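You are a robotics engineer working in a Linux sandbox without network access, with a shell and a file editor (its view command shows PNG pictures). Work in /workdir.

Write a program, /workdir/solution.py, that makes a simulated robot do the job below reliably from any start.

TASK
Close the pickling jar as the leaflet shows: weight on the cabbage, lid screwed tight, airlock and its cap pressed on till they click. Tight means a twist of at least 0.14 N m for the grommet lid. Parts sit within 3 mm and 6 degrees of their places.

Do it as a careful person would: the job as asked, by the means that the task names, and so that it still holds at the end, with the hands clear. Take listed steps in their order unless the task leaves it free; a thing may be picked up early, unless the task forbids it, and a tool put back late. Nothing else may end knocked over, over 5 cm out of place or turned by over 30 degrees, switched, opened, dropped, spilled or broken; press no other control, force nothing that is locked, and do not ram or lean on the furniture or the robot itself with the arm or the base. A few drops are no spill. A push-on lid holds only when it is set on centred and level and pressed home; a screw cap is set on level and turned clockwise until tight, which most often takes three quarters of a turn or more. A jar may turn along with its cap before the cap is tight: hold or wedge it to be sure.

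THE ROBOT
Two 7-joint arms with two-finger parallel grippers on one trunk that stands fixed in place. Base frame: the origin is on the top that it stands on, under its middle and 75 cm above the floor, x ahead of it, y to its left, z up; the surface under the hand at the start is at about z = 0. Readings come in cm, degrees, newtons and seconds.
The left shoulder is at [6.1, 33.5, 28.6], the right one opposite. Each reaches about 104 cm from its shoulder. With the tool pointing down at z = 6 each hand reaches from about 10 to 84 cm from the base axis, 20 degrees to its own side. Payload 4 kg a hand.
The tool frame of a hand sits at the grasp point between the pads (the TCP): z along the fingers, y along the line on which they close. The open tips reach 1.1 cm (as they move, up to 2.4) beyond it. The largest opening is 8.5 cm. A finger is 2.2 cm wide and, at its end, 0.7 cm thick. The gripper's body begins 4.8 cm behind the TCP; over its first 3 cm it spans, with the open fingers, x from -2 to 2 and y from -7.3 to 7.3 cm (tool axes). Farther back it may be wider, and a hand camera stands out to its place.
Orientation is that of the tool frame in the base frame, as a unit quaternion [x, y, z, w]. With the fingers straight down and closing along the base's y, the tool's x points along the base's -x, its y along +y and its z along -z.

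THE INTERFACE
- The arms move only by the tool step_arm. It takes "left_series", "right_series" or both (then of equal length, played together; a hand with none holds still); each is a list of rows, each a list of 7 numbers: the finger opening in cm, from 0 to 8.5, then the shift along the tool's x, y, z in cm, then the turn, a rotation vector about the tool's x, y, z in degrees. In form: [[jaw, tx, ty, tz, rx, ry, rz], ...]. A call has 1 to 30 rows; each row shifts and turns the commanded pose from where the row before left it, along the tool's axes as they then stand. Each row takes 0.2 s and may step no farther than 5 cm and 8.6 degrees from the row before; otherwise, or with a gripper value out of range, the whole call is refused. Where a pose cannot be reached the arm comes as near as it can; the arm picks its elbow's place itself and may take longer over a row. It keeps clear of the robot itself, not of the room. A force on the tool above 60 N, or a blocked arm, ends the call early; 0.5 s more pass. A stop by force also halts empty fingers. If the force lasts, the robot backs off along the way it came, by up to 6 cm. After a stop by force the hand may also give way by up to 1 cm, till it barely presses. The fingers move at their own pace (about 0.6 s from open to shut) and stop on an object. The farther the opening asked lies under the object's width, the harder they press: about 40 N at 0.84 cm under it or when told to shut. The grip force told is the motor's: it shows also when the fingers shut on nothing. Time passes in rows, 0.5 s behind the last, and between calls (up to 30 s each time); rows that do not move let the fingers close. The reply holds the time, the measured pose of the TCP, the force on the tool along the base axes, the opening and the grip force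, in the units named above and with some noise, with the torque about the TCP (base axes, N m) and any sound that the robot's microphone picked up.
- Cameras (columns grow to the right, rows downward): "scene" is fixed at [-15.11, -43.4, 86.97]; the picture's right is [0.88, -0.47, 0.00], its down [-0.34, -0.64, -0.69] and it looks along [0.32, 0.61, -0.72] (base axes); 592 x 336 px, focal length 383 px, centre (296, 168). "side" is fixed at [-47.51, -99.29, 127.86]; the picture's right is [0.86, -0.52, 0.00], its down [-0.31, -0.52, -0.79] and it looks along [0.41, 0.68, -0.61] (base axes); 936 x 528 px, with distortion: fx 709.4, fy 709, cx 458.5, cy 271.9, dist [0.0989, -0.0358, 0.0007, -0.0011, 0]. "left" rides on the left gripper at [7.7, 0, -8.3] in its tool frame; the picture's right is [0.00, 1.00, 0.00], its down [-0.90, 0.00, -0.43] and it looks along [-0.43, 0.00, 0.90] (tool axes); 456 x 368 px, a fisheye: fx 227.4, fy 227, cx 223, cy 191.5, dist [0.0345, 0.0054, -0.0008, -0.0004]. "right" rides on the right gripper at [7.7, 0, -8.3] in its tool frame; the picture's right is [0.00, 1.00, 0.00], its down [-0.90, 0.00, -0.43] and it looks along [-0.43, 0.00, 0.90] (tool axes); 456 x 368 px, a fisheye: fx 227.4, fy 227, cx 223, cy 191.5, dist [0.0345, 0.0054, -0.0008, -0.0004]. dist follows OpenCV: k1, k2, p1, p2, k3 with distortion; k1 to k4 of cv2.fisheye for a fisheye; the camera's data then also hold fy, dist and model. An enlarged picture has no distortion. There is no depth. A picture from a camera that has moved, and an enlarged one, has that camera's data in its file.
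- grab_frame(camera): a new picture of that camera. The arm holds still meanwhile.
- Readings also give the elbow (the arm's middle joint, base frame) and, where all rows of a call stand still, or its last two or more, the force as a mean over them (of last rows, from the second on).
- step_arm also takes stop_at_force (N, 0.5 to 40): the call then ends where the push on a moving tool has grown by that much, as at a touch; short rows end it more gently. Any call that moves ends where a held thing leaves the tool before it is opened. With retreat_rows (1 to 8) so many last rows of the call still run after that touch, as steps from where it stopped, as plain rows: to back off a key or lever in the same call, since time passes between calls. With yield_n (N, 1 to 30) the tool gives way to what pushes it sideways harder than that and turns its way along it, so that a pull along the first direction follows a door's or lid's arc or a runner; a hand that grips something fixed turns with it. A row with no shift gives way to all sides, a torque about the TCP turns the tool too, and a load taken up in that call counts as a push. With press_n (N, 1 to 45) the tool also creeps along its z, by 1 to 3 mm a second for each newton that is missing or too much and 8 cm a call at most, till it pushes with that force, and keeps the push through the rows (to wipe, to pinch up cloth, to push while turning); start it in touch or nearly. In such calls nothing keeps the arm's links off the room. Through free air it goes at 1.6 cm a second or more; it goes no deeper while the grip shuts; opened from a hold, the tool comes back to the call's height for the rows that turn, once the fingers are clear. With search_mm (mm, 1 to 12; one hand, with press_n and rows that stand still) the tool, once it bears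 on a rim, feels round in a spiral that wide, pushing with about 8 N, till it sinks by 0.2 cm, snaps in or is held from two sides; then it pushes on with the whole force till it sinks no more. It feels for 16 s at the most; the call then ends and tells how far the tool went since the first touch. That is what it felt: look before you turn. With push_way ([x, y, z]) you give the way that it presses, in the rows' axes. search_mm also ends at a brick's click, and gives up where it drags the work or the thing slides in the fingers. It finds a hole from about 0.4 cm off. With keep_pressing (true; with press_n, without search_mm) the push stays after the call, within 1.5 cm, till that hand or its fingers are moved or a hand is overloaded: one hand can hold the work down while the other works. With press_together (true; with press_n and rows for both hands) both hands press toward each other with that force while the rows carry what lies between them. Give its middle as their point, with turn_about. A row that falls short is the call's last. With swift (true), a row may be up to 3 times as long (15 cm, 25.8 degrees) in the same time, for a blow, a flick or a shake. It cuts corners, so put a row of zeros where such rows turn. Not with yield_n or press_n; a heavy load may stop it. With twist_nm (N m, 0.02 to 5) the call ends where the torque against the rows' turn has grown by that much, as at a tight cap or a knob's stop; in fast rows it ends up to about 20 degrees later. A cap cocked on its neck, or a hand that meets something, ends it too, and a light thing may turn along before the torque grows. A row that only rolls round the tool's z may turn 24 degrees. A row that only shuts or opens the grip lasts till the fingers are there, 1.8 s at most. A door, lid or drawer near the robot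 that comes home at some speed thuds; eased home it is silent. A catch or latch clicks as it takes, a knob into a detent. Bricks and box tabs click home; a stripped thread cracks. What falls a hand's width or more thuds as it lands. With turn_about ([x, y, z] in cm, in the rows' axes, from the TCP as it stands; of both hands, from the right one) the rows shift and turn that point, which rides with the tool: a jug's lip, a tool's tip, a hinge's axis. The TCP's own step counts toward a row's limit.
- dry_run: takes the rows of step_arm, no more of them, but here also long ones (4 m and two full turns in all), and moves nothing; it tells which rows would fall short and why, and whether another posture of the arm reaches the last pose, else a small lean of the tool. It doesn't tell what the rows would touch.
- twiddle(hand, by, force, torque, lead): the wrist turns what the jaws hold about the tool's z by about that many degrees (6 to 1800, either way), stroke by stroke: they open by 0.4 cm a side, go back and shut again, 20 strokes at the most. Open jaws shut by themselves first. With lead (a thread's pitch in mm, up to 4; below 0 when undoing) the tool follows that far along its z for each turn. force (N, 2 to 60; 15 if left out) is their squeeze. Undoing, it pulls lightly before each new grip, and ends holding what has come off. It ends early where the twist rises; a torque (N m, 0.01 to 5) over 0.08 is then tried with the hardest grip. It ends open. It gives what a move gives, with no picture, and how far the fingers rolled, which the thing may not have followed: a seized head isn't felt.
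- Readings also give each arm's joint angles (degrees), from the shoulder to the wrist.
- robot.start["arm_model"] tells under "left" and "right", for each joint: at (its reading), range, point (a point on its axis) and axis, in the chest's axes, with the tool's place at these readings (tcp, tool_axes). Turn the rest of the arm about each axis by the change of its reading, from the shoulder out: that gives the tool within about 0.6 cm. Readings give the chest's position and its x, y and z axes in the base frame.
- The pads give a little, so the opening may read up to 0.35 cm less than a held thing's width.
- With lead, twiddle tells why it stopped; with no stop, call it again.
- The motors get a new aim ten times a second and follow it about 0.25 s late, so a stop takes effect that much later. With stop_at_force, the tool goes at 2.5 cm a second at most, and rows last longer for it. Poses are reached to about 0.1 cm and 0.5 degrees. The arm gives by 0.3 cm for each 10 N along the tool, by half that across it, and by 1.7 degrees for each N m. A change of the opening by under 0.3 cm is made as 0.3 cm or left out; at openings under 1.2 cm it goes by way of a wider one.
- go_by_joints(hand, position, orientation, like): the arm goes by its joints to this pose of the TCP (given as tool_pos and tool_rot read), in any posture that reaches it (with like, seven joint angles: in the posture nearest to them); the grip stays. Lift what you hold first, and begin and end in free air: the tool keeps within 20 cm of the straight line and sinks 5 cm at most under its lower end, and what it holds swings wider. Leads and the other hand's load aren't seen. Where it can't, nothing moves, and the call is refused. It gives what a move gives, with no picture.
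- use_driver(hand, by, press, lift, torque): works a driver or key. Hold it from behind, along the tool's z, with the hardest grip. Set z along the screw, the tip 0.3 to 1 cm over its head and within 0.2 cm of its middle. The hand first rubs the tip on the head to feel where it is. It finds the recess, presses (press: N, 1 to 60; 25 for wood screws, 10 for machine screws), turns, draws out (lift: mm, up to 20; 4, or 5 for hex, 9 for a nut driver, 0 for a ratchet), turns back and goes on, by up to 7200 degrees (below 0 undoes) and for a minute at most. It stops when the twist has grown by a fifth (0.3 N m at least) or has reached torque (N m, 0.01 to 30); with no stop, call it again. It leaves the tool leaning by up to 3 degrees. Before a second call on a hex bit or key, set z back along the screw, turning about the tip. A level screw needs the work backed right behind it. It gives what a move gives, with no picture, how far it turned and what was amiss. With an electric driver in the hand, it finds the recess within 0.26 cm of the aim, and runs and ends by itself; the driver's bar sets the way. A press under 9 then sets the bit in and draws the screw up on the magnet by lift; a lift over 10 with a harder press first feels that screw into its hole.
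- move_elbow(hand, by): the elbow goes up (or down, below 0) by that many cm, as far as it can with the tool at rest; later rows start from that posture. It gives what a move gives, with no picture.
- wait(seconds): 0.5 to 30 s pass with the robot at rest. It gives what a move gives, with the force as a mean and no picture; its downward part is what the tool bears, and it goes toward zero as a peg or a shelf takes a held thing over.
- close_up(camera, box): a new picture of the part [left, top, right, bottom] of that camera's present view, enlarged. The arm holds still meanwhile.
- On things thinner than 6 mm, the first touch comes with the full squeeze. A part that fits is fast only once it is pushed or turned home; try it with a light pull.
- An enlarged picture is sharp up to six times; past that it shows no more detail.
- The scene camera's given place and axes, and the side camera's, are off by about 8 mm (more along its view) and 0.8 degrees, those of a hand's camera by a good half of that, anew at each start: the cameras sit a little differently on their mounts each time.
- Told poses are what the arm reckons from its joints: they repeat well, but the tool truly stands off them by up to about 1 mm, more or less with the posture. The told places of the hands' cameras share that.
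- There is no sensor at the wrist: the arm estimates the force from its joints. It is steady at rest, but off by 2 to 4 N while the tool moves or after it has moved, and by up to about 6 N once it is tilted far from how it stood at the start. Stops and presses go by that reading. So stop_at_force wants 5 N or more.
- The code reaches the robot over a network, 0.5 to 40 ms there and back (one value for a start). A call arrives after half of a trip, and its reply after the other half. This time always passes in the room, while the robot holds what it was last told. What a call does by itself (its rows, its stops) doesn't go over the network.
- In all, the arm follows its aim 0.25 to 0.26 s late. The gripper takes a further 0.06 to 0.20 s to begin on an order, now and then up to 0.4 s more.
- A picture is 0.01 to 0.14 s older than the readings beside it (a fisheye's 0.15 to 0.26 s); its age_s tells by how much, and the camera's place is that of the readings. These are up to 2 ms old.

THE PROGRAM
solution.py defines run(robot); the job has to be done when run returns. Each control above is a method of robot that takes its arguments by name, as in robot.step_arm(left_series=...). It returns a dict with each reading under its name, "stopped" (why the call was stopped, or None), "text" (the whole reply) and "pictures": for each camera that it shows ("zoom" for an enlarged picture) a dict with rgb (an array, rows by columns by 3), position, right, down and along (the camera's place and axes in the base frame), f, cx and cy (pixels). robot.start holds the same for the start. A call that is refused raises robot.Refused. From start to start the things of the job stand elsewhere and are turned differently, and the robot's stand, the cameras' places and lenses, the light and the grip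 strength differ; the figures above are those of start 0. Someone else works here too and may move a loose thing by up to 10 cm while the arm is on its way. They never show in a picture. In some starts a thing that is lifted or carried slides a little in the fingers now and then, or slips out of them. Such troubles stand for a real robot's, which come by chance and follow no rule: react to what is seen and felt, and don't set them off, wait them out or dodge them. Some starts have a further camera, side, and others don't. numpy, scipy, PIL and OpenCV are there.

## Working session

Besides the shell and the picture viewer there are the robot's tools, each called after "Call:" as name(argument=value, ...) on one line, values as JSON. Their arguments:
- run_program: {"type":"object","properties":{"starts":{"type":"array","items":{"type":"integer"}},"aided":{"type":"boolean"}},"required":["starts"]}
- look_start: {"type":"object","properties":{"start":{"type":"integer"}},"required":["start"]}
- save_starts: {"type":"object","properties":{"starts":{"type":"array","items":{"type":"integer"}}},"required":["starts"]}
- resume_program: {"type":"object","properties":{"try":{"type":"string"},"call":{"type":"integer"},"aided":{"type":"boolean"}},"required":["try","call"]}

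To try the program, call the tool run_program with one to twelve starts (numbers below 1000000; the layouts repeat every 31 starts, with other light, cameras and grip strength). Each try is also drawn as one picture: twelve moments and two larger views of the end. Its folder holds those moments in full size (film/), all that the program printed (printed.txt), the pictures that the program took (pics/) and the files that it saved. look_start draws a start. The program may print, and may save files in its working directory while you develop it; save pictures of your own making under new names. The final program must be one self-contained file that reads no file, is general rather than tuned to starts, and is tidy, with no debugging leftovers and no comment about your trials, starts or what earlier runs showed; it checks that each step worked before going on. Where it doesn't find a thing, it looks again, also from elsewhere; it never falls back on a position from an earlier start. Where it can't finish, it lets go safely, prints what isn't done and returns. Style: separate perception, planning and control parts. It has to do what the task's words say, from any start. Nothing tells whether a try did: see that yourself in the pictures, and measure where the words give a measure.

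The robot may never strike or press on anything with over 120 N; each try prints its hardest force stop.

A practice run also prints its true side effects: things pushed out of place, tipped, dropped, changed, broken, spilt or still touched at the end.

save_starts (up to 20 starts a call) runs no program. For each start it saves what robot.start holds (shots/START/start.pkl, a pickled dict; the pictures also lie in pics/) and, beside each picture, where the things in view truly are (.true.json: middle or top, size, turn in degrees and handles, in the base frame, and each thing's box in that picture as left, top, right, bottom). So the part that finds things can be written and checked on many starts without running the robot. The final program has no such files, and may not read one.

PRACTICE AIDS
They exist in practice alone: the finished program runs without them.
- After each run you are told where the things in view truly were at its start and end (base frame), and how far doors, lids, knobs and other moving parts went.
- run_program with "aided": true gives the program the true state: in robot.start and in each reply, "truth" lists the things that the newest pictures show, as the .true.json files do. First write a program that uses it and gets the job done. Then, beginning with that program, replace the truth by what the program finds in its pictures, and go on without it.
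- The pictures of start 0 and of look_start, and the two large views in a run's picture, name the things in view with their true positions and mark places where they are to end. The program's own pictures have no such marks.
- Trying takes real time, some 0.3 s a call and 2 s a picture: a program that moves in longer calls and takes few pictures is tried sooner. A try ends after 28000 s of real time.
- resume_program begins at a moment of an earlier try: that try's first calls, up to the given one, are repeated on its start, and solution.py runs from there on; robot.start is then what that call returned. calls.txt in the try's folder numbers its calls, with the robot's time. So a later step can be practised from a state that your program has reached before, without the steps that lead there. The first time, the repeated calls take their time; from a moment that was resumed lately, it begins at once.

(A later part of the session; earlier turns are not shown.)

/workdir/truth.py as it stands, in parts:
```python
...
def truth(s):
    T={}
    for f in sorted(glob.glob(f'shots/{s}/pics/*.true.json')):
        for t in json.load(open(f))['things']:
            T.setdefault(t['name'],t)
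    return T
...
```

```bash
cd /workdir && ls && cat kin.py xbase.py st0.py e1.py && cat cam.py
```

```text
cam.py
e1.py
grid.py
kin.py
mont.py
ov.py
pics
runs
shots
showlog.py
solution.py
st0.py
start0
truth.py
v
xbase.py
import numpy as np
from scipy.spatial.transform import Rotation as Rot
def rodrigues(axis, angles):
    K=np.array([[0,-axis[2],axis[1]],[axis[2],0,-axis[0]],[-axis[1],axis[0],0]])
    a=np.radians(angles)[...,None,None]
    return np.eye(3)+np.sin(a)*K+(1-np.cos(a))*(K@K)
class Kin:
    def __init__(s,start,h):
        m=start['arm_model'][h]; C=np.array(start['chest axes'],float).T; c=np.array(start['chest position'])
        s.at=np.array(m['at']); s.lim=np.array(m['range'])
        s.pt=np.array(m['point'])@C.T+c; s.ax=np.array(m['axis'])@C.T; s.ax/=np.linalg.norm(s.ax,axis=1)[:,None]
        s.tcp=C@np.array(m['tcp'])+c; s.R0=Rot.from_matrix(C@np.array(m['tool_axes']).T).as_matrix()
    def fk(s,q):
        q=np.atleast_2d(q); n=len(q); R=np.tile(np.eye(3),(n,1,1)); t=np.zeros((n,3)); P=[];A=[]
        for i in range(7):
            P.append(R@s.pt[i]+t);A.append(R@s.ax[i])
            R=R@rodrigues(s.ax[i],q[:,i]-s.at[i]); t=P[-1]-R@s.pt[i]
        return R@s.tcp+t,R@s.R0,np.stack(P,1),np.stack(A,1)
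def rz(a): return rodrigues([0,0,1],a)
def ry(a): return rodrigues([0,1,0],a)
def wrap(a): return (a+180)%360-180
def ik(s,p,R,swivel=0.):
    """closed form, returns (4,7) branches or None"""
    p0,R0,P,A=s.fk(np.zeros(7)); P=P[0];A=A[0]
    sign=np.sign(A[:,2]+A[:,1]); S=np.array([P[0,0],P[0,1],P[1,2]]); L1=P[3,2]-P[1,2];L2=P[5,2]-P[3,2];L3=p0[0,2]-P[5,2]
    W=p-L3*R[:,2]; d=np.linalg.norm(W-S); n=(W-S)/d
    a=(L1**2-L2**2+d*d)/(2*d)
    if d>L1+L2 or d<24.35: return None
    u=np.array([0,0,1.])-n*n[2];u/=np.linalg.norm(u);v=np.cross(n,u)
    E=S+a*n+np.sqrt(L1**2-a*a)*(np.cos(np.radians(swivel))*u+np.sin(np.radians(swivel))*v)
    up=(E-S)/L1;f=(W-E)/L2;out=[]
    for b in(1,-1):
        t1=np.degrees(np.arctan2(b*up[1],b*up[0]));t2=b*np.degrees(np.arccos(up[2]))
        M=rz(t1)@ry(t2);g=M.T@f
        t3=np.degrees(np.arctan2(g[1],g[0]));t4=np.degrees(np.arccos(g[2]))
        M=(M@rz(t3)@ry(t4)).T@R@R0[0].T
        for c in(1,-1):
            t5=np.degrees(np.arctan2(c*M[1,2],c*M[0,2]));t6=c*np.degrees(np.arccos(M[2,2]));t7=np.degrees(np.arctan2(c*M[2,1],-c*M[2,0]))
            out.append(sign*np.array([t1,t2,t3,t4,t5,t6,t7]))
    return np.array(out)
def best(s,p,R):
    c=[]
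    for sw in(0,15,-15,30,-30,45,-45):
        Q=ik(s,np.array(p,float),R,sw)
        if Q is None: return None
        for q in Q:
            if np.all(np.abs(q)[[0,1,2,4,5,6]]<s.lim[[0,1,2,4,5,6],1]-4): c.append((abs(sw)+abs(q[2])*.3+abs(q[4])*.3,q))
    return min(c,key=lambda t:t[0])[1] if c else None
import numpy as np, cv2, pickle
from scipy.spatial.transform import Rotation as Rot
np.set_printoptions(precision=2,suppress=True,linewidth=160)
def rotv(v): return Rot.from_rotvec(np.radians(v)).as_matrix()
DOWN=np.diag([-1.,1,-1])
def ori(yaw,tilt=0):
    return rotv([0,0,yaw])@DOWN@rotv([0,tilt,0])
class X:
    def __init__(s,robot):
        s.r=robot; s.last=robot.start; s.jaw={'left':8.5,'right':8.5}; s.log=[]
    def pose(s,h):
        return np.array(s.last[h+'_tool_pos']),Rot.from_quat(s.last[h+'_tool_rot']).as_matrix()
    def rows(s,h,p,R,step=4.,turn=8.,frm=None):
        p0,R0=frm or s.pose(h)
        rv=np.degrees(Rot.from_matrix(R0.T@R).as_rotvec())
        n=int(max(1,np.ceil(np.linalg.norm(p-p0)/step),np.ceil(np.linalg.norm(rv)/turn)))
        out=[]
        for i in range(n):
            Ri=R0@rotv(rv*i/n)
            out.append([s.jaw[h]]+list(map(float,Ri.T@(p-p0)/n))+list(map(float,rv/n)))
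        return out
    def step(s,h,rows,**k):
        r=s.r.step_arm(**{h+'_series':rows},**k); s.last=r; return r
    def go(s,h,p,R,step=4.,turn=8.,quiet=False,**k):
        p=np.array(p,float)
        rows=s.rows(h,p,R,step,turn)
        for i in range(0,len(rows),30):
            r=s.step(h,rows[i:i+30],**k)
            if r['stopped']: break
        q,Q=s.pose(h)
        if not quiet: print('go',h,p,'err',q-p,np.degrees(Rot.from_matrix(R.T@Q).as_rotvec()),r['stopped'],r[h+'_joint angles'],'F',r[h+'_wrist_force'],s.extra(r))
        return r
    def extra(s,r):
        return [l for l in r['text'].split('\n') if not l.startswith(('left_','right_','chest','clock','left joints','right joints'))]
    def grip(s,h,w):
        s.jaw[h]=w; r=s.step(h,[[w,0,0,0,0,0,0]]*2); print('grip',w,r[h+'_gripper_width'],r[h+'_finger_force'],s.extra(r)); return r
    def shot(s,h,tag=''):
        r=s.r.grab_frame(camera=h); pic=r['pictures'][h]
        s.log.append(dict(tag=tag,cam=h,pic=pic,state={k:v for k,v in s.last.items() if k not in('pictures','text')},truth=r.get('truth'))); return pic
    def zoom(s,h,box,tag=''):
        r=s.r.close_up(camera=h,box=[int(b) for b in box]); pic=r['pictures']['zoom']
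        s.log.append(dict(tag=tag,cam=h,pic=pic,state={k:v for k,v in s.last.items() if k not in('pictures','text')},truth=r.get('truth'))); return pic
    def zoom_at(s,h,P,rad,tag=''):
        if h in('left','right'):
            p,R=s.pose(h); c=p+R@np.array([7.7,0,-8.3]); A=R@np.array([[0,1,0],[-.9026,0,-.4305],[-.4305,0,.9026]]).T
            k=s.r.start['pictures'][h]; v=A.T@(np.array(P)-c); d=np.linalg.norm(v); th=np.arccos(v[2]/d)
            rr=th*(1+k['dist'][0]*th**2+k['dist'][1]*th**4)/max(1e-9,np.hypot(v[0],v[1]))
            u,w=k['cx']+k['f']*rr*v[0],k['cy']+k['f']*rr*v[1]
        else:
            k=s.r.start['pictures'][h]; v=np.array([k['right'],k['down'],k['along']])@(np.array(P)-k['position']); d=v[2]
            u,w=k['cx']+k['f']*v[0]/d,k['cy']+k['f']*v[1]/d
        hh=k['f']*rad/d; H,W=k['rgb'].shape[:2]
        return s.zoom(h,[max(0,u-hh),max(0,w-hh),min(W,u+hh),min(H,w+hh)],tag)
    def save(s): pickle.dump(s.log,open('log.pkl','wb'))
    def truth(s,r=None):
        return {t['name']:t for t in (r or s.r.start).get('truth',[])}
    def jump(s,h,p,R):
        k=Kin(s.r.start,h); q=best(k,p,R)
        if q is None: print('NO IK',h,p); return None
        try:
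            r=s.r.go_by_joints(hand=h,position=[float(a) for a in p],orientation=[float(a) for a in Rot.from_matrix(R).as_quat()],like=[float(a) for a in q])
        except s.r.Refused as e:
            print('refused',h,p,q,e); return None
        t=s.last['clock']; s.last=r; a,A=s.pose(h)
        print('jump',h,np.array(p),'err',a-p,np.degrees(Rot.from_matrix(R.T@A).as_rotvec()),'dq',np.array(r[h+'_joint angles'])-q,q.round(),'dt %.1f'%(r['clock']-t),(r["stopped"] or "")[:60],[e[:260] for e in s.extra(r) if e!=r["stopped"]])
        return r
    def view(s,h,P,dist,az,el):
        """camera looks at P from azimuth az, elevation el; fingers point away below"""
        a=-np.array([np.cos(np.radians(el))*np.cos(np.radians(az)),np.cos(np.radians(el))*np.sin(np.radians(az)),np.sin(np.radians(el))])
        R=ori(az+180,-(90-el)+25.5) if el>=0 else None
        c=np.array(P)-dist*a
        return c-R@np.array([7.7,0,-8.3]),R
    def tip(s,w): return 1.1+np.sqrt(5.715**2-(w/2-.55)**2)-4.356
    def tr(s,*names):
        r=s.r.grab_frame(camera='side'); T=s.truth(r)
        for n,t in T.items():
            if n.split()[-1] in names and 'scrap' not in n: print('   TRUTH',n,t['centre'],t.get('yaw'),t.get('tilt'))
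        return {k.split()[-1]:v for k,v in T.items() if 'scrap' not in k}
    def rep(s,h,tag,r=None):
        r=r or s.last; p,R=s.pose(h)
        print(tag,'t',r['clock'],p,'yaw %.1f'%np.degrees(np.arctan2(-R[1,0],-R[0,0])),'F',r[h+'_wrist_force'],'T',r[h+'_torque'],'w',r[h+'_gripper_width'],r[h+'_finger_force'],'j7',r[h+'_joint angles'][6],'|',(r["stopped"] or "")[:60],[e[:260] for e in s.extra(r) if e!=r["stopped"]])
ST0={'arm_model': {'left': {'at': [15.92, 7.84, 32.74, 89.9, -4.27, 83.43, -162.87], 'range': [[-175.0, 175.0], [-126.0, 126.0], [-175.0, 175.0], [2.0, 145.0], [-175.0, 175.0], [-117.0, 117.0], [-175.0, 175.0]], 'point': [[6.0, 33.0, -12.83], [6.15, 33.52, 0.0], [9.08, 33.34, 20.85], [12.02, 31.95, 41.64], [32.0, 37.41, 39.24], [42.07, 40.48, 38.04], [42.1, 40.47, 21.3]], 'axis': [[0.0, 0.0, -1.0], [0.2743, 0.9616, 0.0], [0.1311, -0.0374, 0.9907], [-0.2845, 0.9558, 0.0737], [0.9499, 0.2915, -0.1129], [-0.2934, 0.956, -0.0003], [0.0016, 0.0002, -1.0]], 'slides': [False, False, False, False, False, False, False], 'tcp': [42.12, 40.47, 7.09], 'tool_axes': [[-1.0, 0.0012, -0.0016], [0.0012, 1.0, 0.0002], [0.0016, 0.0002, -1.0]]}, 'right': {'at': [46.98, 21.35, -0.04, 76.14, 0.0, 82.49, 132.97], 'range': [[-175.0, 175.0], [-126.0, 126.0], [-175.0, 175.0], [2.0, 145.0], [-175.0, 175.0], [-117.0, 117.0], [-175.0, 175.0]], 'point': [[6.0, -33.0, -12.83], [6.39, -33.37, 0.0], [12.09, -28.2, 19.6], [16.85, -22.17, 39.19], [30.47, -6.61, 36.47], [37.62, 1.08, 35.09], [37.61, 1.1, 18.35]], 'axis': [[0.0, 0.0, 1.0], [-0.7311, 0.6823, 0.0], [-0.2484, -0.2662, -0.9314], [-0.7315, 0.6818, 0.0002], [-0.676, -0.7253, 0.1304], [-0.7315, 0.6818, 0.0002], [-0.0001, -0.0004, 1.0]], 'slides': [False, False, False, False, False, False, False], 'tcp': [37.61, 1.1, 4.14], 'tool_axes':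 [[-1.0, 0.0002, -0.0001], [0.0002, 1.0, 0.0004], [0.0001, 0.0004, -1.0]]}}, 'chest axes': [[1.0, -0.0004, 0.0], [0.0004, 1.0, 0.0], [0.0, 0.0, 1.0]], 'chest position': [0.01, -0.02, 28.59], 'pictures': {'scene': {'position': [-15.11, -43.4, 86.97], 'right': [0.8849, -0.4657, 0.0], 'down': [-0.3375, -0.6414, -0.689], 'along': [0.3209, 0.6097, -0.7248], 'f': 383.0, 'cx': 296.0, 'cy': 168.0, 'age_s': 0.062, 'shape': (336, 592, 3)}, 'right': {'position': [29.95, 1.12, 41.01], 'right': [0.0011, 1.0, 0.002], 'down': [0.9027, -0.0018, 0.4301], 'along': [0.4301, 0.0012, -0.9027], 'f': 227.4, 'cx': 223.0, 'cy': 191.5, 'fy': 227.0, 'dist': [0.0345, 0.0054, -0.0008, -0.0004], 'model': 'fisheye', 'age_s': 0.216, 'shape': (368, 456, 3)}, 'left': {'position': [34.4, 40.48, 43.91], 'right': [0.0024, 1.0, 0.0015], 'down': [0.9022, -0.0028, 0.4315], 'along': [0.4315, 0.0003, -0.9022], 'f': 227.4, 'cx': 223.0, 'cy': 191.5, 'fy': 227.0, 'dist': [0.0345, 0.0054, -0.0008, -0.0004], 'model': 'fisheye', 'age_s': 0.179, 'shape': (368, 456, 3)}, 'side': {'position': [-47.51, -99.29, 127.86], 'right': [0.8569, -0.5154, 0.0], 'down': [-0.3145, -0.5229, -0.7922], 'along': [0.4084, 0.6789, -0.6102], 'f': 709.4, 'cx': 458.5, 'cy': 271.9, 'fy': 709.0, 'dist': [0.0989, -0.0358, 0.0007, -0.0011, 0.0], 'model': 'radial', 'age_s': 0.062, 'shape': (528, 936, 3)}}}
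def patch(robot):
    for p in ST0['pictures'].values(): p['rgb']=np.zeros(p['shape'],np.uint8)
    robot.start.update(ST0)
def run(robot):
    patch(robot)
    x=X(robot); h='right'; x.jaw[h]=2.5; x.last=robot.wait(seconds=.5); x.rep(h,'after press')
    p,R=x.pose(h); down=R.T@[0,0,-1.]
    x.step(h,[[2.5,0,0,0,0,0,0]]*12,press_n=4,push_way=list(down)); x.rep(h,'unloaded')
    x.grip(h,5.5); x.rep(h,'opened'); x.step(h,[[5.5,*(-down*1.5),0,0,0]]+[[5.5,0,0,-2,0,0,0]]*4); T=x.tr('cup','jar')
    p,R=x.pose(h); x.go(h,p+[0,0,12],R); 
    J=np.array(T['cup']['centre']); B=np.array(T['bell']['centre']); C=np.array(T['cap']['centre'])
    R=ori(-60); x.jump(h,[*J[:2],36],R); x.zoom_at(h,[*J[:2],21],4,'cup top'); 
    x.jump(h,[*B[:2],32],R); x.grip(h,2.5); x.go(h,[*B[:2],7.66],R); x.grip(h,0.3); x.go(h,[*B[:2],35],R); x.shot(h,'bell held')
    x.go(h,[*J[:2],33],R); x.shot(h,'bell over'); x.tr('bell')
    x.go(h,[*J[:2],25.8],R,step=.3,stop_at_force=6); x.tr('bell'); x.shot(h,'bell in')
    x.grip(h,2); x.go(h,[*J[:2],34],R); x.tr('bell'); x.zoom_at(h,[*J[:2],21],4,'bell in')
    x.jump('right',[30,-20,40],R); x.grip(h,6)
    R=ori(150); x.jump(h,[*C[:2],32],R)
    x.save()
import numpy as np, cv2
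from scipy.spatial.transform import Rotation as Rot
from scipy.optimize import least_squares
class View:
    def __init__(s,pic,fix=np.zeros(6)):
        s.pic=pic;s.rgb=pic['rgb'];s.f=np.array([pic['f'],pic.get('fy',pic['f'])]);s.c=np.array([pic['cx'],pic['cy']])-PIX
        s.model=pic.get('model');s.k=np.array(pic.get('dist',[0]*5),float)
        s.R0=Rot.from_matrix(np.array([pic['right'],pic['down'],pic['along']],float).T).as_matrix();s.p0=np.array(pic['position'],float)
        s.set(fix)
    def set(s,fix):
        s.p=s.p0+s.R0@fix[:3];s.R=s.R0@Rot.from_rotvec(np.radians(fix[3:])).as_matrix()
    def project(s,P):
        v=(np.asarray(P)-s.p)@s.R
        if s.model=='fisheye':
            r=np.maximum(np.hypot(v[...,0],v[...,1]),1e-9);t=np.arctan2(r,v[...,2])
            xy=v[...,:2]*(t*np.polyval([*s.k[::-1],1],t*t)/r)[...,None]
        else:
            xy=v[...,:2]/np.maximum(v[...,2:],1e-3)
            if s.model=='radial':
                r2=(xy**2).sum(-1,keepdims=True);xy=xy*(1+s.k[0]*r2+s.k[1]*r2*r2)
        return xy*s.f+s.c
    def local(s,uv):
        xy=(np.asarray(uv,float)-s.c)/s.f
        if s.model=='fisheye':
            r=np.maximum(np.linalg.norm(xy,axis=-1,keepdims=True),1e-9);t=r.copy()
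            for _ in range(8):t=r/np.polyval([*s.k[::-1],1],t*t)
            return np.concatenate([xy/r*np.sin(t),np.cos(t)],-1)
        v=np.concatenate([xy,np.ones_like(xy[...,:1])],-1);return v/np.linalg.norm(v,axis=-1,keepdims=True)
    def ray(s,uv): return s.local(uv)@s.R.T
    def on_plane(s,uv,z):
        d=s.ray(uv);return s.p+d*((z-s.p[2])/d[...,2:])
PIX=0.5
def calibrate(pics,verbose=True):
    V=[View(p) for p in pics];sift=cv2.SIFT_create(contrastThreshold=0.01);F=[]
    for v in V:
        g=cv2.cvtColor(v.rgb,cv2.COLOR_RGB2GRAY);m=np.full(g.shape,255,np.uint8);m[225:,:160]=0;m[225:,290:]=0;m[320:]=0
        yy,xx=np.mgrid[:g.shape[0],:g.shape[1]];m[np.hypot(xx-v.c[0],yy-v.c[1])>225]=0
        k,d=sift.detectAndCompute(g,m);F.append((v.local(np.array([a.pt for a in k])-0.25),d))
    I=[];J=[];A=[];B=[]
    bf=cv2.BFMatcher()
    for i in range(len(V)):
        for j in range(i):
            for m,n in bf.knnMatch(F[i][1],F[j][1],k=2):
                if m.distance<.75*n.distance:I.append(i);J.append(j);A.append(F[i][0][m.queryIdx]);B.append(F[j][0][m.trainIdx])
    I,J,A,B=map(np.array,(I,J,A,B))
    def res(x,keep=slice(None)):
        for v in V:v.set(x)
        R=np.array([v.R for v in V]);p=np.array([v.p for v in V])
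        a=np.einsum('nij,nj->ni',R[I],A);b=np.einsum('nij,nj->ni',R[J],B);t=p[I]-p[J]
        na=np.cross(t,a);nb=np.cross(t,b)
        return ((na*b).sum(1)/np.sqrt((na**2).sum(1)+(nb**2).sum(1))*227)[keep]
    x=np.zeros(6)
    for sc in(2,.7,.3):
        r=least_squares(lambda x:np.r_[res(x),x/np.array([.4]*3+[.5]*3)*.3],x,loss='cauchy',f_scale=sc);x=r.x
    e=res(x);cov=np.linalg.inv(r.jac.T@r.jac)*.3**2
    if verbose:print(len(e),(abs(e)<.6).sum(),np.median(abs(e)).round(3),x.round(3),np.sqrt(np.diag(cov)).round(3))
    return x
def matches(V):
    sift=cv2.SIFT_create(contrastThreshold=0.01,enable_precise_upscale=True);F=[]
    for v in V:
        g=cv2.cvtColor(v.rgb,cv2.COLOR_RGB2GRAY);m=np.full(g.shape,255,np.uint8)
        if v.model=='fisheye':
            m[215:,:165]=0;m[215:,285:]=0;m[320:]=0
            yy,xx=np.mgrid[:g.shape[0],:g.shape[1]];m[np.hypot(xx-v.c[0],yy-v.c[1])>225]=0
        k,d=sift.detectAndCompute(g,m);F.append((v.local(np.array([a.pt for a in k])),d))
    I=[];J=[];A=[];B=[]
    bf=cv2.BFMatcher()
    for i in range(len(V)):
        for j in range(i):
            for m,n in bf.knnMatch(F[i][1],F[j][1],k=2):
                if m.distance<.75*n.distance:I.append(i);J.append(j);A.append(F[i][0][m.queryIdx]);B.append(F[j][0][m.trainIdx])
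    return map(np.array,(I,J,A,B))
def calibrate2(pics,verbose=True,st=.05,sr=.08,show=False):
    V=[View(p) for p in pics];I,J,A,B=matches(V);n=len(V)
    R0=np.array([v.R0 for v in V]);p0=np.array([v.p0 for v in V])
    def res(x):
        y=x[:6]+x[6:].reshape(n,6)
        R=R0@Rot.from_rotvec(np.radians(y[:,3:])).as_matrix();p=p0+np.einsum('nij,nj->ni',R0,y[:,:3])
        a=np.einsum('nij,nj->ni',R[I],A);b=np.einsum('nij,nj->ni',R[J],B);t=p[I]-p[J]
        na=np.cross(t,a);nb=np.cross(t,b)
        return (na*b).sum(1)/np.sqrt((na**2).sum(1)+(nb**2).sum(1))*227
    sig=np.r_[[.4]*3,[.5]*3,np.tile([st]*3+[sr]*3,n)]
    x=np.zeros(6+6*n)
    for sc in(3,1.5,.7,.4,.3,.3):
        w=1/np.sqrt(1+(res(x)/sc)**2)/.4
        r=least_squares(lambda x:np.r_[res(x)*w,x/sig],x,max_nfev=2);x=r.x
    e=res(x);cov=np.linalg.inv(r.jac.T@r.jac)
    if verbose:print(len(e),(abs(e)<.6).sum(),np.median(abs(e)).round(3),x[:6].round(3),np.sqrt(np.diag(cov))[:6].round(3))
    if show:print(x[6:].reshape(n,6))
    return x[:6]
```

```bash
cd /workdir && cat truth.py mont.py showlog.py grid.py ov.py; ls runs; tail -5 runs/013*/calls.txt; python3 truth.py 0 9 13
```

```text
import json,glob,pickle,sys
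def truth(s):
    T={}
    for f in sorted(glob.glob(f'shots/{s}/pics/*.true.json')):
        for t in json.load(open(f))['things']:
            T.setdefault(t['name'],t)
    return T
if __name__=='__main__':
  for s in map(int,sys.argv[1:]):
    d=pickle.load(open(f'shots/{s}/start.pkl','rb'))
    print('==',s,list(d['pictures']),d['left_tool_pos'],d['right_tool_pos'],d['right_tool_rot'],d['chest position'])
    T=truth(s)
    for n,t in sorted(T.items()):
        if any(k in n for k in ['pickl','bell','lid','airlock','vent']):
            print('  %-18s'%n,t.get('centre'),t.get('size'),t.get('yaw'),t.get('tilt'),t.get('foot_top_z'))
    print('   other:',[(n,t['centre']) for n,t in T.items() if not any(k in n for k in ['pickl','bell','lid','airlock','vent'])])
import sys,cv2,numpy as np
def mont(files,out,cols=3,scale=1.0,labels=None):
    ims=[cv2.imread(f) if isinstance(f,str) else f for f in files]
    ims=[cv2.resize(i,None,fx=scale,fy=scale,interpolation=cv2.INTER_CUBIC if scale>1 else cv2.INTER_AREA) for i in ims]
    h=max(i.shape[0] for i in ims);w=max(i.shape[1] for i in ims)
    rows=(len(ims)+cols-1)//cols
    M=np.zeros((rows*h,cols*w,3),np.uint8)
    for k,i in enumerate(ims):
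        r,c=divmod(k,cols);M[r*h:r*h+i.shape[0],c*w:c*w+i.shape[1]]=i
        t=labels[k] if labels else (files[k][-34:] if isinstance(files[k],str) else str(k))
        cv2.putText(M,t,(c*w+3,r*h+14),0,0.45,(0,0,0),3);cv2.putText(M,t,(c*w+3,r*h+14),0,0.45,(0,255,255),1)
    cv2.imwrite(out,M)
if __name__=='__main__':
    mont(sys.argv[4:],sys.argv[1],int(sys.argv[2]),float(sys.argv[3]))
import pickle,sys,glob
from mont import mont
L=pickle.load(open(glob.glob(f'runs/{sys.argv[1]}*/log.pkl')[0],'rb'))
if len(sys.argv)>3: L=eval('L['+sys.argv[3]+']')
mont([e['pic']['rgb'][...,::-1] for e in L],'v/a.png',int(sys.argv[2]),1,[e['tag'] for e in L])
import numpy as np,cv2
def ortho(v,o,ex,ey,xr,yr,ppc=20,step=1,grid=True):
    xs=np.arange(xr[0],xr[1],1/ppc);ys=np.arange(yr[1],yr[0],-1/ppc)
    P=np.array(o)+xs[None,:,None]*np.array(ex)+ys[:,None,None]*np.array(ey)
    uv=v.project(P).astype(np.float32)
    im=cv2.remap(v.rgb[...,::-1],uv[...,0],uv[...,1],cv2.INTER_CUBIC)
    if grid:
        g=im.copy()
        for x in np.arange(np.ceil(xr[0]),xr[1],step):
            u=int(round((x-xr[0])*ppc));cv2.line(g,(u,0),(u,im.shape[0]),(0,255,0) if x%5==0 else (255,255,0),1)
        for y in np.arange(np.ceil(yr[0]),yr[1],step):
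            u=int(round((yr[1]-y)*ppc));cv2.line(g,(0,u),(im.shape[1],u),(0,255,0) if y%5==0 else (255,255,0),1)
        im=cv2.addWeighted(im,.7,g,.3,0)
        st=1 if ppc>=40 else 2
        for x in range(int(np.ceil(xr[0]/st))*st,int(xr[1])+1,st):cv2.putText(im,str(x),(int((x-xr[0])*ppc)-4,im.shape[0]-4),0,.4,(0,0,255),1)
        for y in range(int(np.ceil(yr[0]/st))*st,int(yr[1])+1,st):cv2.putText(im,str(y),(2,int((yr[1]-y)*ppc)+4),0,.4,(0,0,255),1)
    return im
import pickle,numpy as np,cv2
from cam import *
from mont import mont
def frame(a):
    a=np.array(a,float);a/=np.linalg.norm(a);u=np.cross(a,[0,0,1] if abs(a[2])<.9 else [1,0,0]);u/=np.linalg.norm(u);return u,np.cross(a,u),a
def circle(o,a,r,z,n=120):
    u,v,a=frame(a);t=np.linspace(0,2*np.pi,n)[:,None];return np.array(o)+a*z+r*(np.cos(t)*u+np.sin(t)*v)
def fitc(v,o,a,circs,free,it=8,R=5):
    """fit circles' r,z by the nearest strong edge"""
    im=cv2.GaussianBlur(v.rgb.astype(np.float32),(0,0),1)
def draw(v,o,a,circs,s=2):
    im=cv2.resize(v.rgb[...,::-1],None,fx=s,fy=s,interpolation=cv2.INTER_CUBIC)
    for r,z in circs:
        for p in (v.project(circle(o,a,r,z,int(30+r*20)))+.5)*s-.5: cv2.circle(im,(int(round(p[0]*16)),int(round(p[1]*16))),14,(0,255,0),-1,cv2.LINE_AA,4)
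    return im
if __name__=='__main__':
    fix=np.array([-.13,.45,.28,.14,-.2,.35])
    L=[e for r in('004','005') for e in pickle.load(open(f'runs/{r}_start0/log.pkl','rb'))]
    y=np.radians(-85);ca=np.array([np.cos(y),np.sin(y),-.01])
    M={'jar':([22,2,1.1],[0,0,1],[(5.1,0),(5.1,1.3),(4.5,9.),(4.0,13.4),(3.6,13.4)]),
    'lid':([23.8,18.2,1.1],[0,0,1],[(4.45,0),(4.4,1.6),(2.2,1.6),(2.2,3.4),(.9,3.6),(.4,3.4)]),
    'weight':([35.1,20.9,1.1],[0,0,1],[(3.3,0),(3.3,1.2),(.9,1.4),(.9,3.45)]),
    'cap':([22.2,-21.1,1.1],[0,0,1],[(2.1,0),(2.15,1.9),(1.2,2.)]),
    'bell':([12.7,4.8,1.1],[0,0,1],[(1.05,0),(1.05,3.2),(.4,3.4),(.4,5.1)]),
    'cup':(np.array([12.6,16.4,2.8])-4.4*ca,ca,[(.4,0),(.4,2.6),(1.75,2.6),(1.75,5.6),(1.75,8.8),(1.55,8.8)])}
    ims=[draw(View(e['pic'],fix),*M[e['tag']],s=1.4) for e in L if e['tag'] in M]
    mont(ims,'v/a.png',3,1)
002_start2
003_start0
004_start0
005_start0
006_start0
007_start0
008_start0
009_start0
010_start0
011_start0
012_start0
013_start0
200 317.7 s grab_frame
201 317.8 s close_up
202 320.4 s go_by_joints
203 321.7 s step_arm
204 330.3 s go_by_joints
== 0 ['scene', 'right', 'left', 'side'] [42.13, 40.47, 35.66] [37.58, 1.09, 32.72] [0.0, 1.0, 0.0, 0.0] [0.01, -0.02, 28.59]
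  airlock cup        [12.6, 16.4, 2.8] [3.5, 3.5, 8.8] -85.0 91 [1.0, 4.6]
  float bell         [12.7, 4.8, 3.7] [2.1, 2.1, 5.2] -115.0 0 [1.1, 6.3]
  grommet lid        [23.8, 18.2, 2.9] [8.9, 8.9, 3.6] -10.0 0 [1.1, 4.7]
  pickle weight      [35.1, 20.9, 2.9] [6.6, 6.6, 3.6] 92.0 0 [1.1, 4.7]
  pickling board     [25.5, 3.0, 2.1] [52.0, 27.0, 4.1] -90.0 0 [0.0, 4.1]
  pickling jar       [22.0, 2.0, 7.8] [10.2, 10.2, 13.4] -90.0 0 [1.1, 14.5]
  pickling leaflet   [50.5, 3.0, 13.3] [42.0, 19.3, 26.5] -90.0 0 [0.0, 26.5]
  vent cap           [22.2, -21.1, 2.1] [4.3, 4.3, 2.0] 43.0 0 [1.1, 3.1]
   other: [('nutcracker lever', [40.8, 60.0, 19.6]), ('masa ball', [50.1, 29.9, 3.3]), ('pastry dough', [57.1, 44.0, 3.3]), ('pastry board', [57.0, 40.0, 0.8]), ('butter churn crank', [72.0, 63.1, 23.7]), ('scrap cup', [55.0, 59.5, 3.0]), ('bean jug', [47.0, -27.1, 4.3])]
== 9 ['scene', 'right', 'left', 'side'] [54.25, -3.46, 30.86] [45.59, -53.46, 29.22] [0.0, 1.0, 0.001, 0.0] [-0.0, -0.01, 28.57]
  airlock cup        [13.5, -7.8, 1.7] [3.5, 3.5, 8.8] 84.0 90 [-0.5, 4.0]
  float bell         [13.7, -28.9, 3.7] [2.1, 2.1, 5.2] -49.0 0 [1.1, 6.3]
  grommet lid        [22.9, -15.9, 2.9] [8.9, 8.9, 3.6] 46.0 0 [1.1, 4.7]
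  pickle weight      [31.8, -56.1, 2.9] [6.6, 6.6, 3.6] -95.0 0 [1.1, 4.7]
  pickling jar       [22.0, -38.0, 7.8] [10.2, 10.2, 13.4] -90.0 0 [1.1, 14.5]
  pickling leaflet   [52.6, -38.1, 13.3] [42.0, 19.3, 26.5] -90.0 0 [0.0, 26.5]
  vent cap           [11.2, -48.0, 1.8] [4.3, 4.3, 2.0] 15.0 25 [-0.2, 3.8]
   other: [('bean jug', [47.0, -67.1, 4.3]), ('masa ball', [50.1, -10.1, 3.3]), ('pastry dough', [57.0, 4.0, 3.3]), ('nutcracker lever', [40.8, 20.0, 19.6]), ('pastry board', [57.0, 0.0, 0.8]), ('butter churn crank', [72.0, 23.1, 23.7]), ('rolling pin', [74.0, 1.0, 2.8]), ('scrap cup', [55.0, 19.5, 3.0])]
== 13 ['scene', 'right', 'left', 'side'] [32.2, 19.54, 38.28] [36.79, -7.79, 38.49] [0.001, 1.0, 0.0, 0.001] [0.02, 0.0, 28.58]
  airlock cup        [19.9, 20.8, 2.8] [3.5, 3.5, 8.8] -21.0 91 [1.0, 4.6]
  float bell         [8.7, -4.2, 1.0] [2.1, 2.1, 5.2] 90.0 90 [-0.2, 2.3]
  grommet lid        [28.7, 14.4, 2.9] [8.9, 8.9, 3.6] 89.0 0 [1.1, 4.7]
  pickle weight      [31.2, -19.7, 2.9] [6.6, 6.6, 3.6] -164.0 0 [1.1, 4.7]
  pickling board     [25.5, -2.0, 2.1] [52.0, 27.0, 4.1] -90.0 0 [0.0, 4.1]
  pickling jar       [22.0, -3.0, 7.8] [10.2, 10.2, 13.4] -90.0 0 [1.1, 14.5]
  pickling leaflet   [50.5, -2.0, 13.3] [42.0, 19.3, 26.5] -90.0 0 [0.0, 26.5]
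  vent cap           [12.5, 5.2, 2.1] [4.3, 4.3, 2.0] 12.0 0 [1.1, 3.1]
   other: [('masa ball', [50.1, 24.9, 3.3]), ('nutcracker lever', [40.8, 55.0, 19.6]), ('bean jug', [47.0, -32.1, 4.3])]
```

```bash
cd /workdir && python3 showlog.py 013 3 && python3 - <<'E'
from truth import truth
for s in range(20):
    T=truth(s)
    g=lambda k:[t for n,t in T.items() if k in n and 'scrap' not in n]
    out=[]
    for k in ['pickling jar','weight','grommet lid','airlock cup','bell','vent cap']:
        t=g(k)
        if t: t=t[0]; out.append('%s(%.0f,%.0f,%.1f|%d,%d)'%(k.split()[-1][:3],*t['centre'],t['yaw'],t['tilt']))
        else: out.append(k+'?')
    print(s,' '.join(out))
E
```

```text
0 jar(22,2,7.8|-90,0) wei(35,21,2.9|92,0) lid(24,18,2.9|-10,0) cup(13,16,2.8|-85,91) bel(13,5,3.7|-115,0) cap(22,-21,2.1|43,0)
1 jar(27,-32,7.8|-89,0) wei(30,-45,2.9|-103,0) lid(30,-19,2.9|-131,0) cup(19,-18,2.8|-179,91) bel(23,-51,3.7|92,0) cap(29,-54,2.1|-34,0)
2 jar(22,-3,7.8|-90,0) wei(28,-18,2.9|-162,0) lid(33,18,2.9|-130,0) cup(22,13,2.8|-103,91) bel(13,3,3.7|96,0) cap(12,-11,2.1|-81,0)
3 jar(22,2,7.8|-90,0) wei(29,-18,2.9|27,0) lid(28,16,2.9|119,0) cup(12,20,2.8|-75,90) bel(21,-14,3.7|-121,0) cap(13,-17,2.1|50,0)
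4 jar(22,-38,7.8|-90,0) wei(28,-50,2.9|71,0) lid(29,-21,2.9|103,0) cup(20,-16,2.8|86,91) bel(29,-59,3.7|-58,0) cap(13,-47,2.1|-11,0)
5 jar(27,-32,7.8|-90,0) wei(32,-46,2.9|69,0) lid(36,-20,2.9|-116,0) cup(22,-18,2.8|-93,91) bel(19,-54,3.7|14,0) cap(27,-54,2.1|54,0)
6 jar(27,-33,7.8|-90,0) wei(40,-33,2.9|142,0) lid(30,-18,2.9|160,0) cup(20,-20,2.8|-180,91) bel(18,-35,3.7|1,0) cap(26,-48,2.1|-80,0)
7 jar(22,2,7.8|-90,0) wei(33,-17,2.9|147,0) lid(29,16,2.9|83,0) cup(16,13,2.8|-107,91) bel(18,19,3.7|-23,0) cap(21,-17,2.1|90,0)
8 jar(22,-3,7.8|-90,0) wei(28,-24,2.9|-32,0) lid(33,17,2.9|32,0) cup(21,22,2.8|-157,91) bel(18,11,3.7|-101,0) cap(11,-24,1.7|68,22)
9 jar(22,-38,7.8|-90,0) wei(32,-56,2.9|-95,0) lid(23,-16,2.9|46,0) cup(14,-8,1.7|84,90) bel(14,-29,3.7|-49,0) cap(11,-48,1.8|15,25)
10 jar(27,-23,7.8|-91,0) wei(39,-30,2.9|143,0) lid(39,-16,2.9|-84,0) cup(26,3,2.8|84,90) bel(18,-43,3.7|-113,0) cap(25,-33,2.1|115,0)
11 jar(27,-33,7.8|-90,0) wei(31,-49,2.9|-53,0) lid(30,-21,2.9|123,0) cup(15,-5,1.7|-143,91) bel(14,-30,1.0|-91,89) cap(16,-51,1.8|54,23)
12 jar(22,-3,7.8|-90,0) wei(34,-22,2.9|88,0) lid(25,15,2.9|-144,0) cup(12,23,2.8|32,90) bel(13,-8,3.7|142,0) cap(23,-26,2.1|-70,0)
13 jar(22,-3,7.8|-90,0) wei(31,-20,2.9|-164,0) lid(29,14,2.9|89,0) cup(20,21,2.8|-21,91) bel(9,-4,1.0|90,90) cap(12,5,2.1|12,0)
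14 jar(22,2,7.8|-90,0) wei(32,-18,2.9|-88,0) lid(35,12,2.9|94,0) cup(13,3,2.8|80,91) bel(9,10,1.0|84,89) cap(12,-8,2.1|166,0)
15 jar(27,7,7.8|-90,0) wei(40,7,2.9|90,0) lid(38,20,2.9|-174,0) cup(19,18,2.8|24,91) bel(14,24,1.0|-90,90) cap(20,-10,2.1|-90,0)
16 jar(22,-12,7.8|-90,0) wei(32,-25,2.9|144,0) lid(25,6,2.9|-168,0) cup(28,26,1.8|-81,90) bel(9,-23,1.0|-90,89) cap(19,-31,2.1|-21,0)
17 jar(22,-38,7.8|-90,0) wei(33,-55,2.9|179,0) lid(27,-21,2.9|-18,0) cup(19,-11,2.8|88,90) bel(16,-26,3.7|-18,0) cap(11,-56,1.8|108,24)
18 jar(22,2,7.8|-90,0) wei(35,10,2.9|-39,0) lid(29,24,2.9|81,0) cup(20,18,2.8|-174,91) bel(18,10,3.7|80,0) cap(22,-21,2.1|30,0)
19 jar(22,-38,7.8|-90,0) wei(34,-48,2.9|-107,0) lid(28,-22,2.9|95,0) cup(25,-13,2.8|176,91) bel(20,-58,3.7|-97,0) cap(21,-51,2.1|61,0)
```

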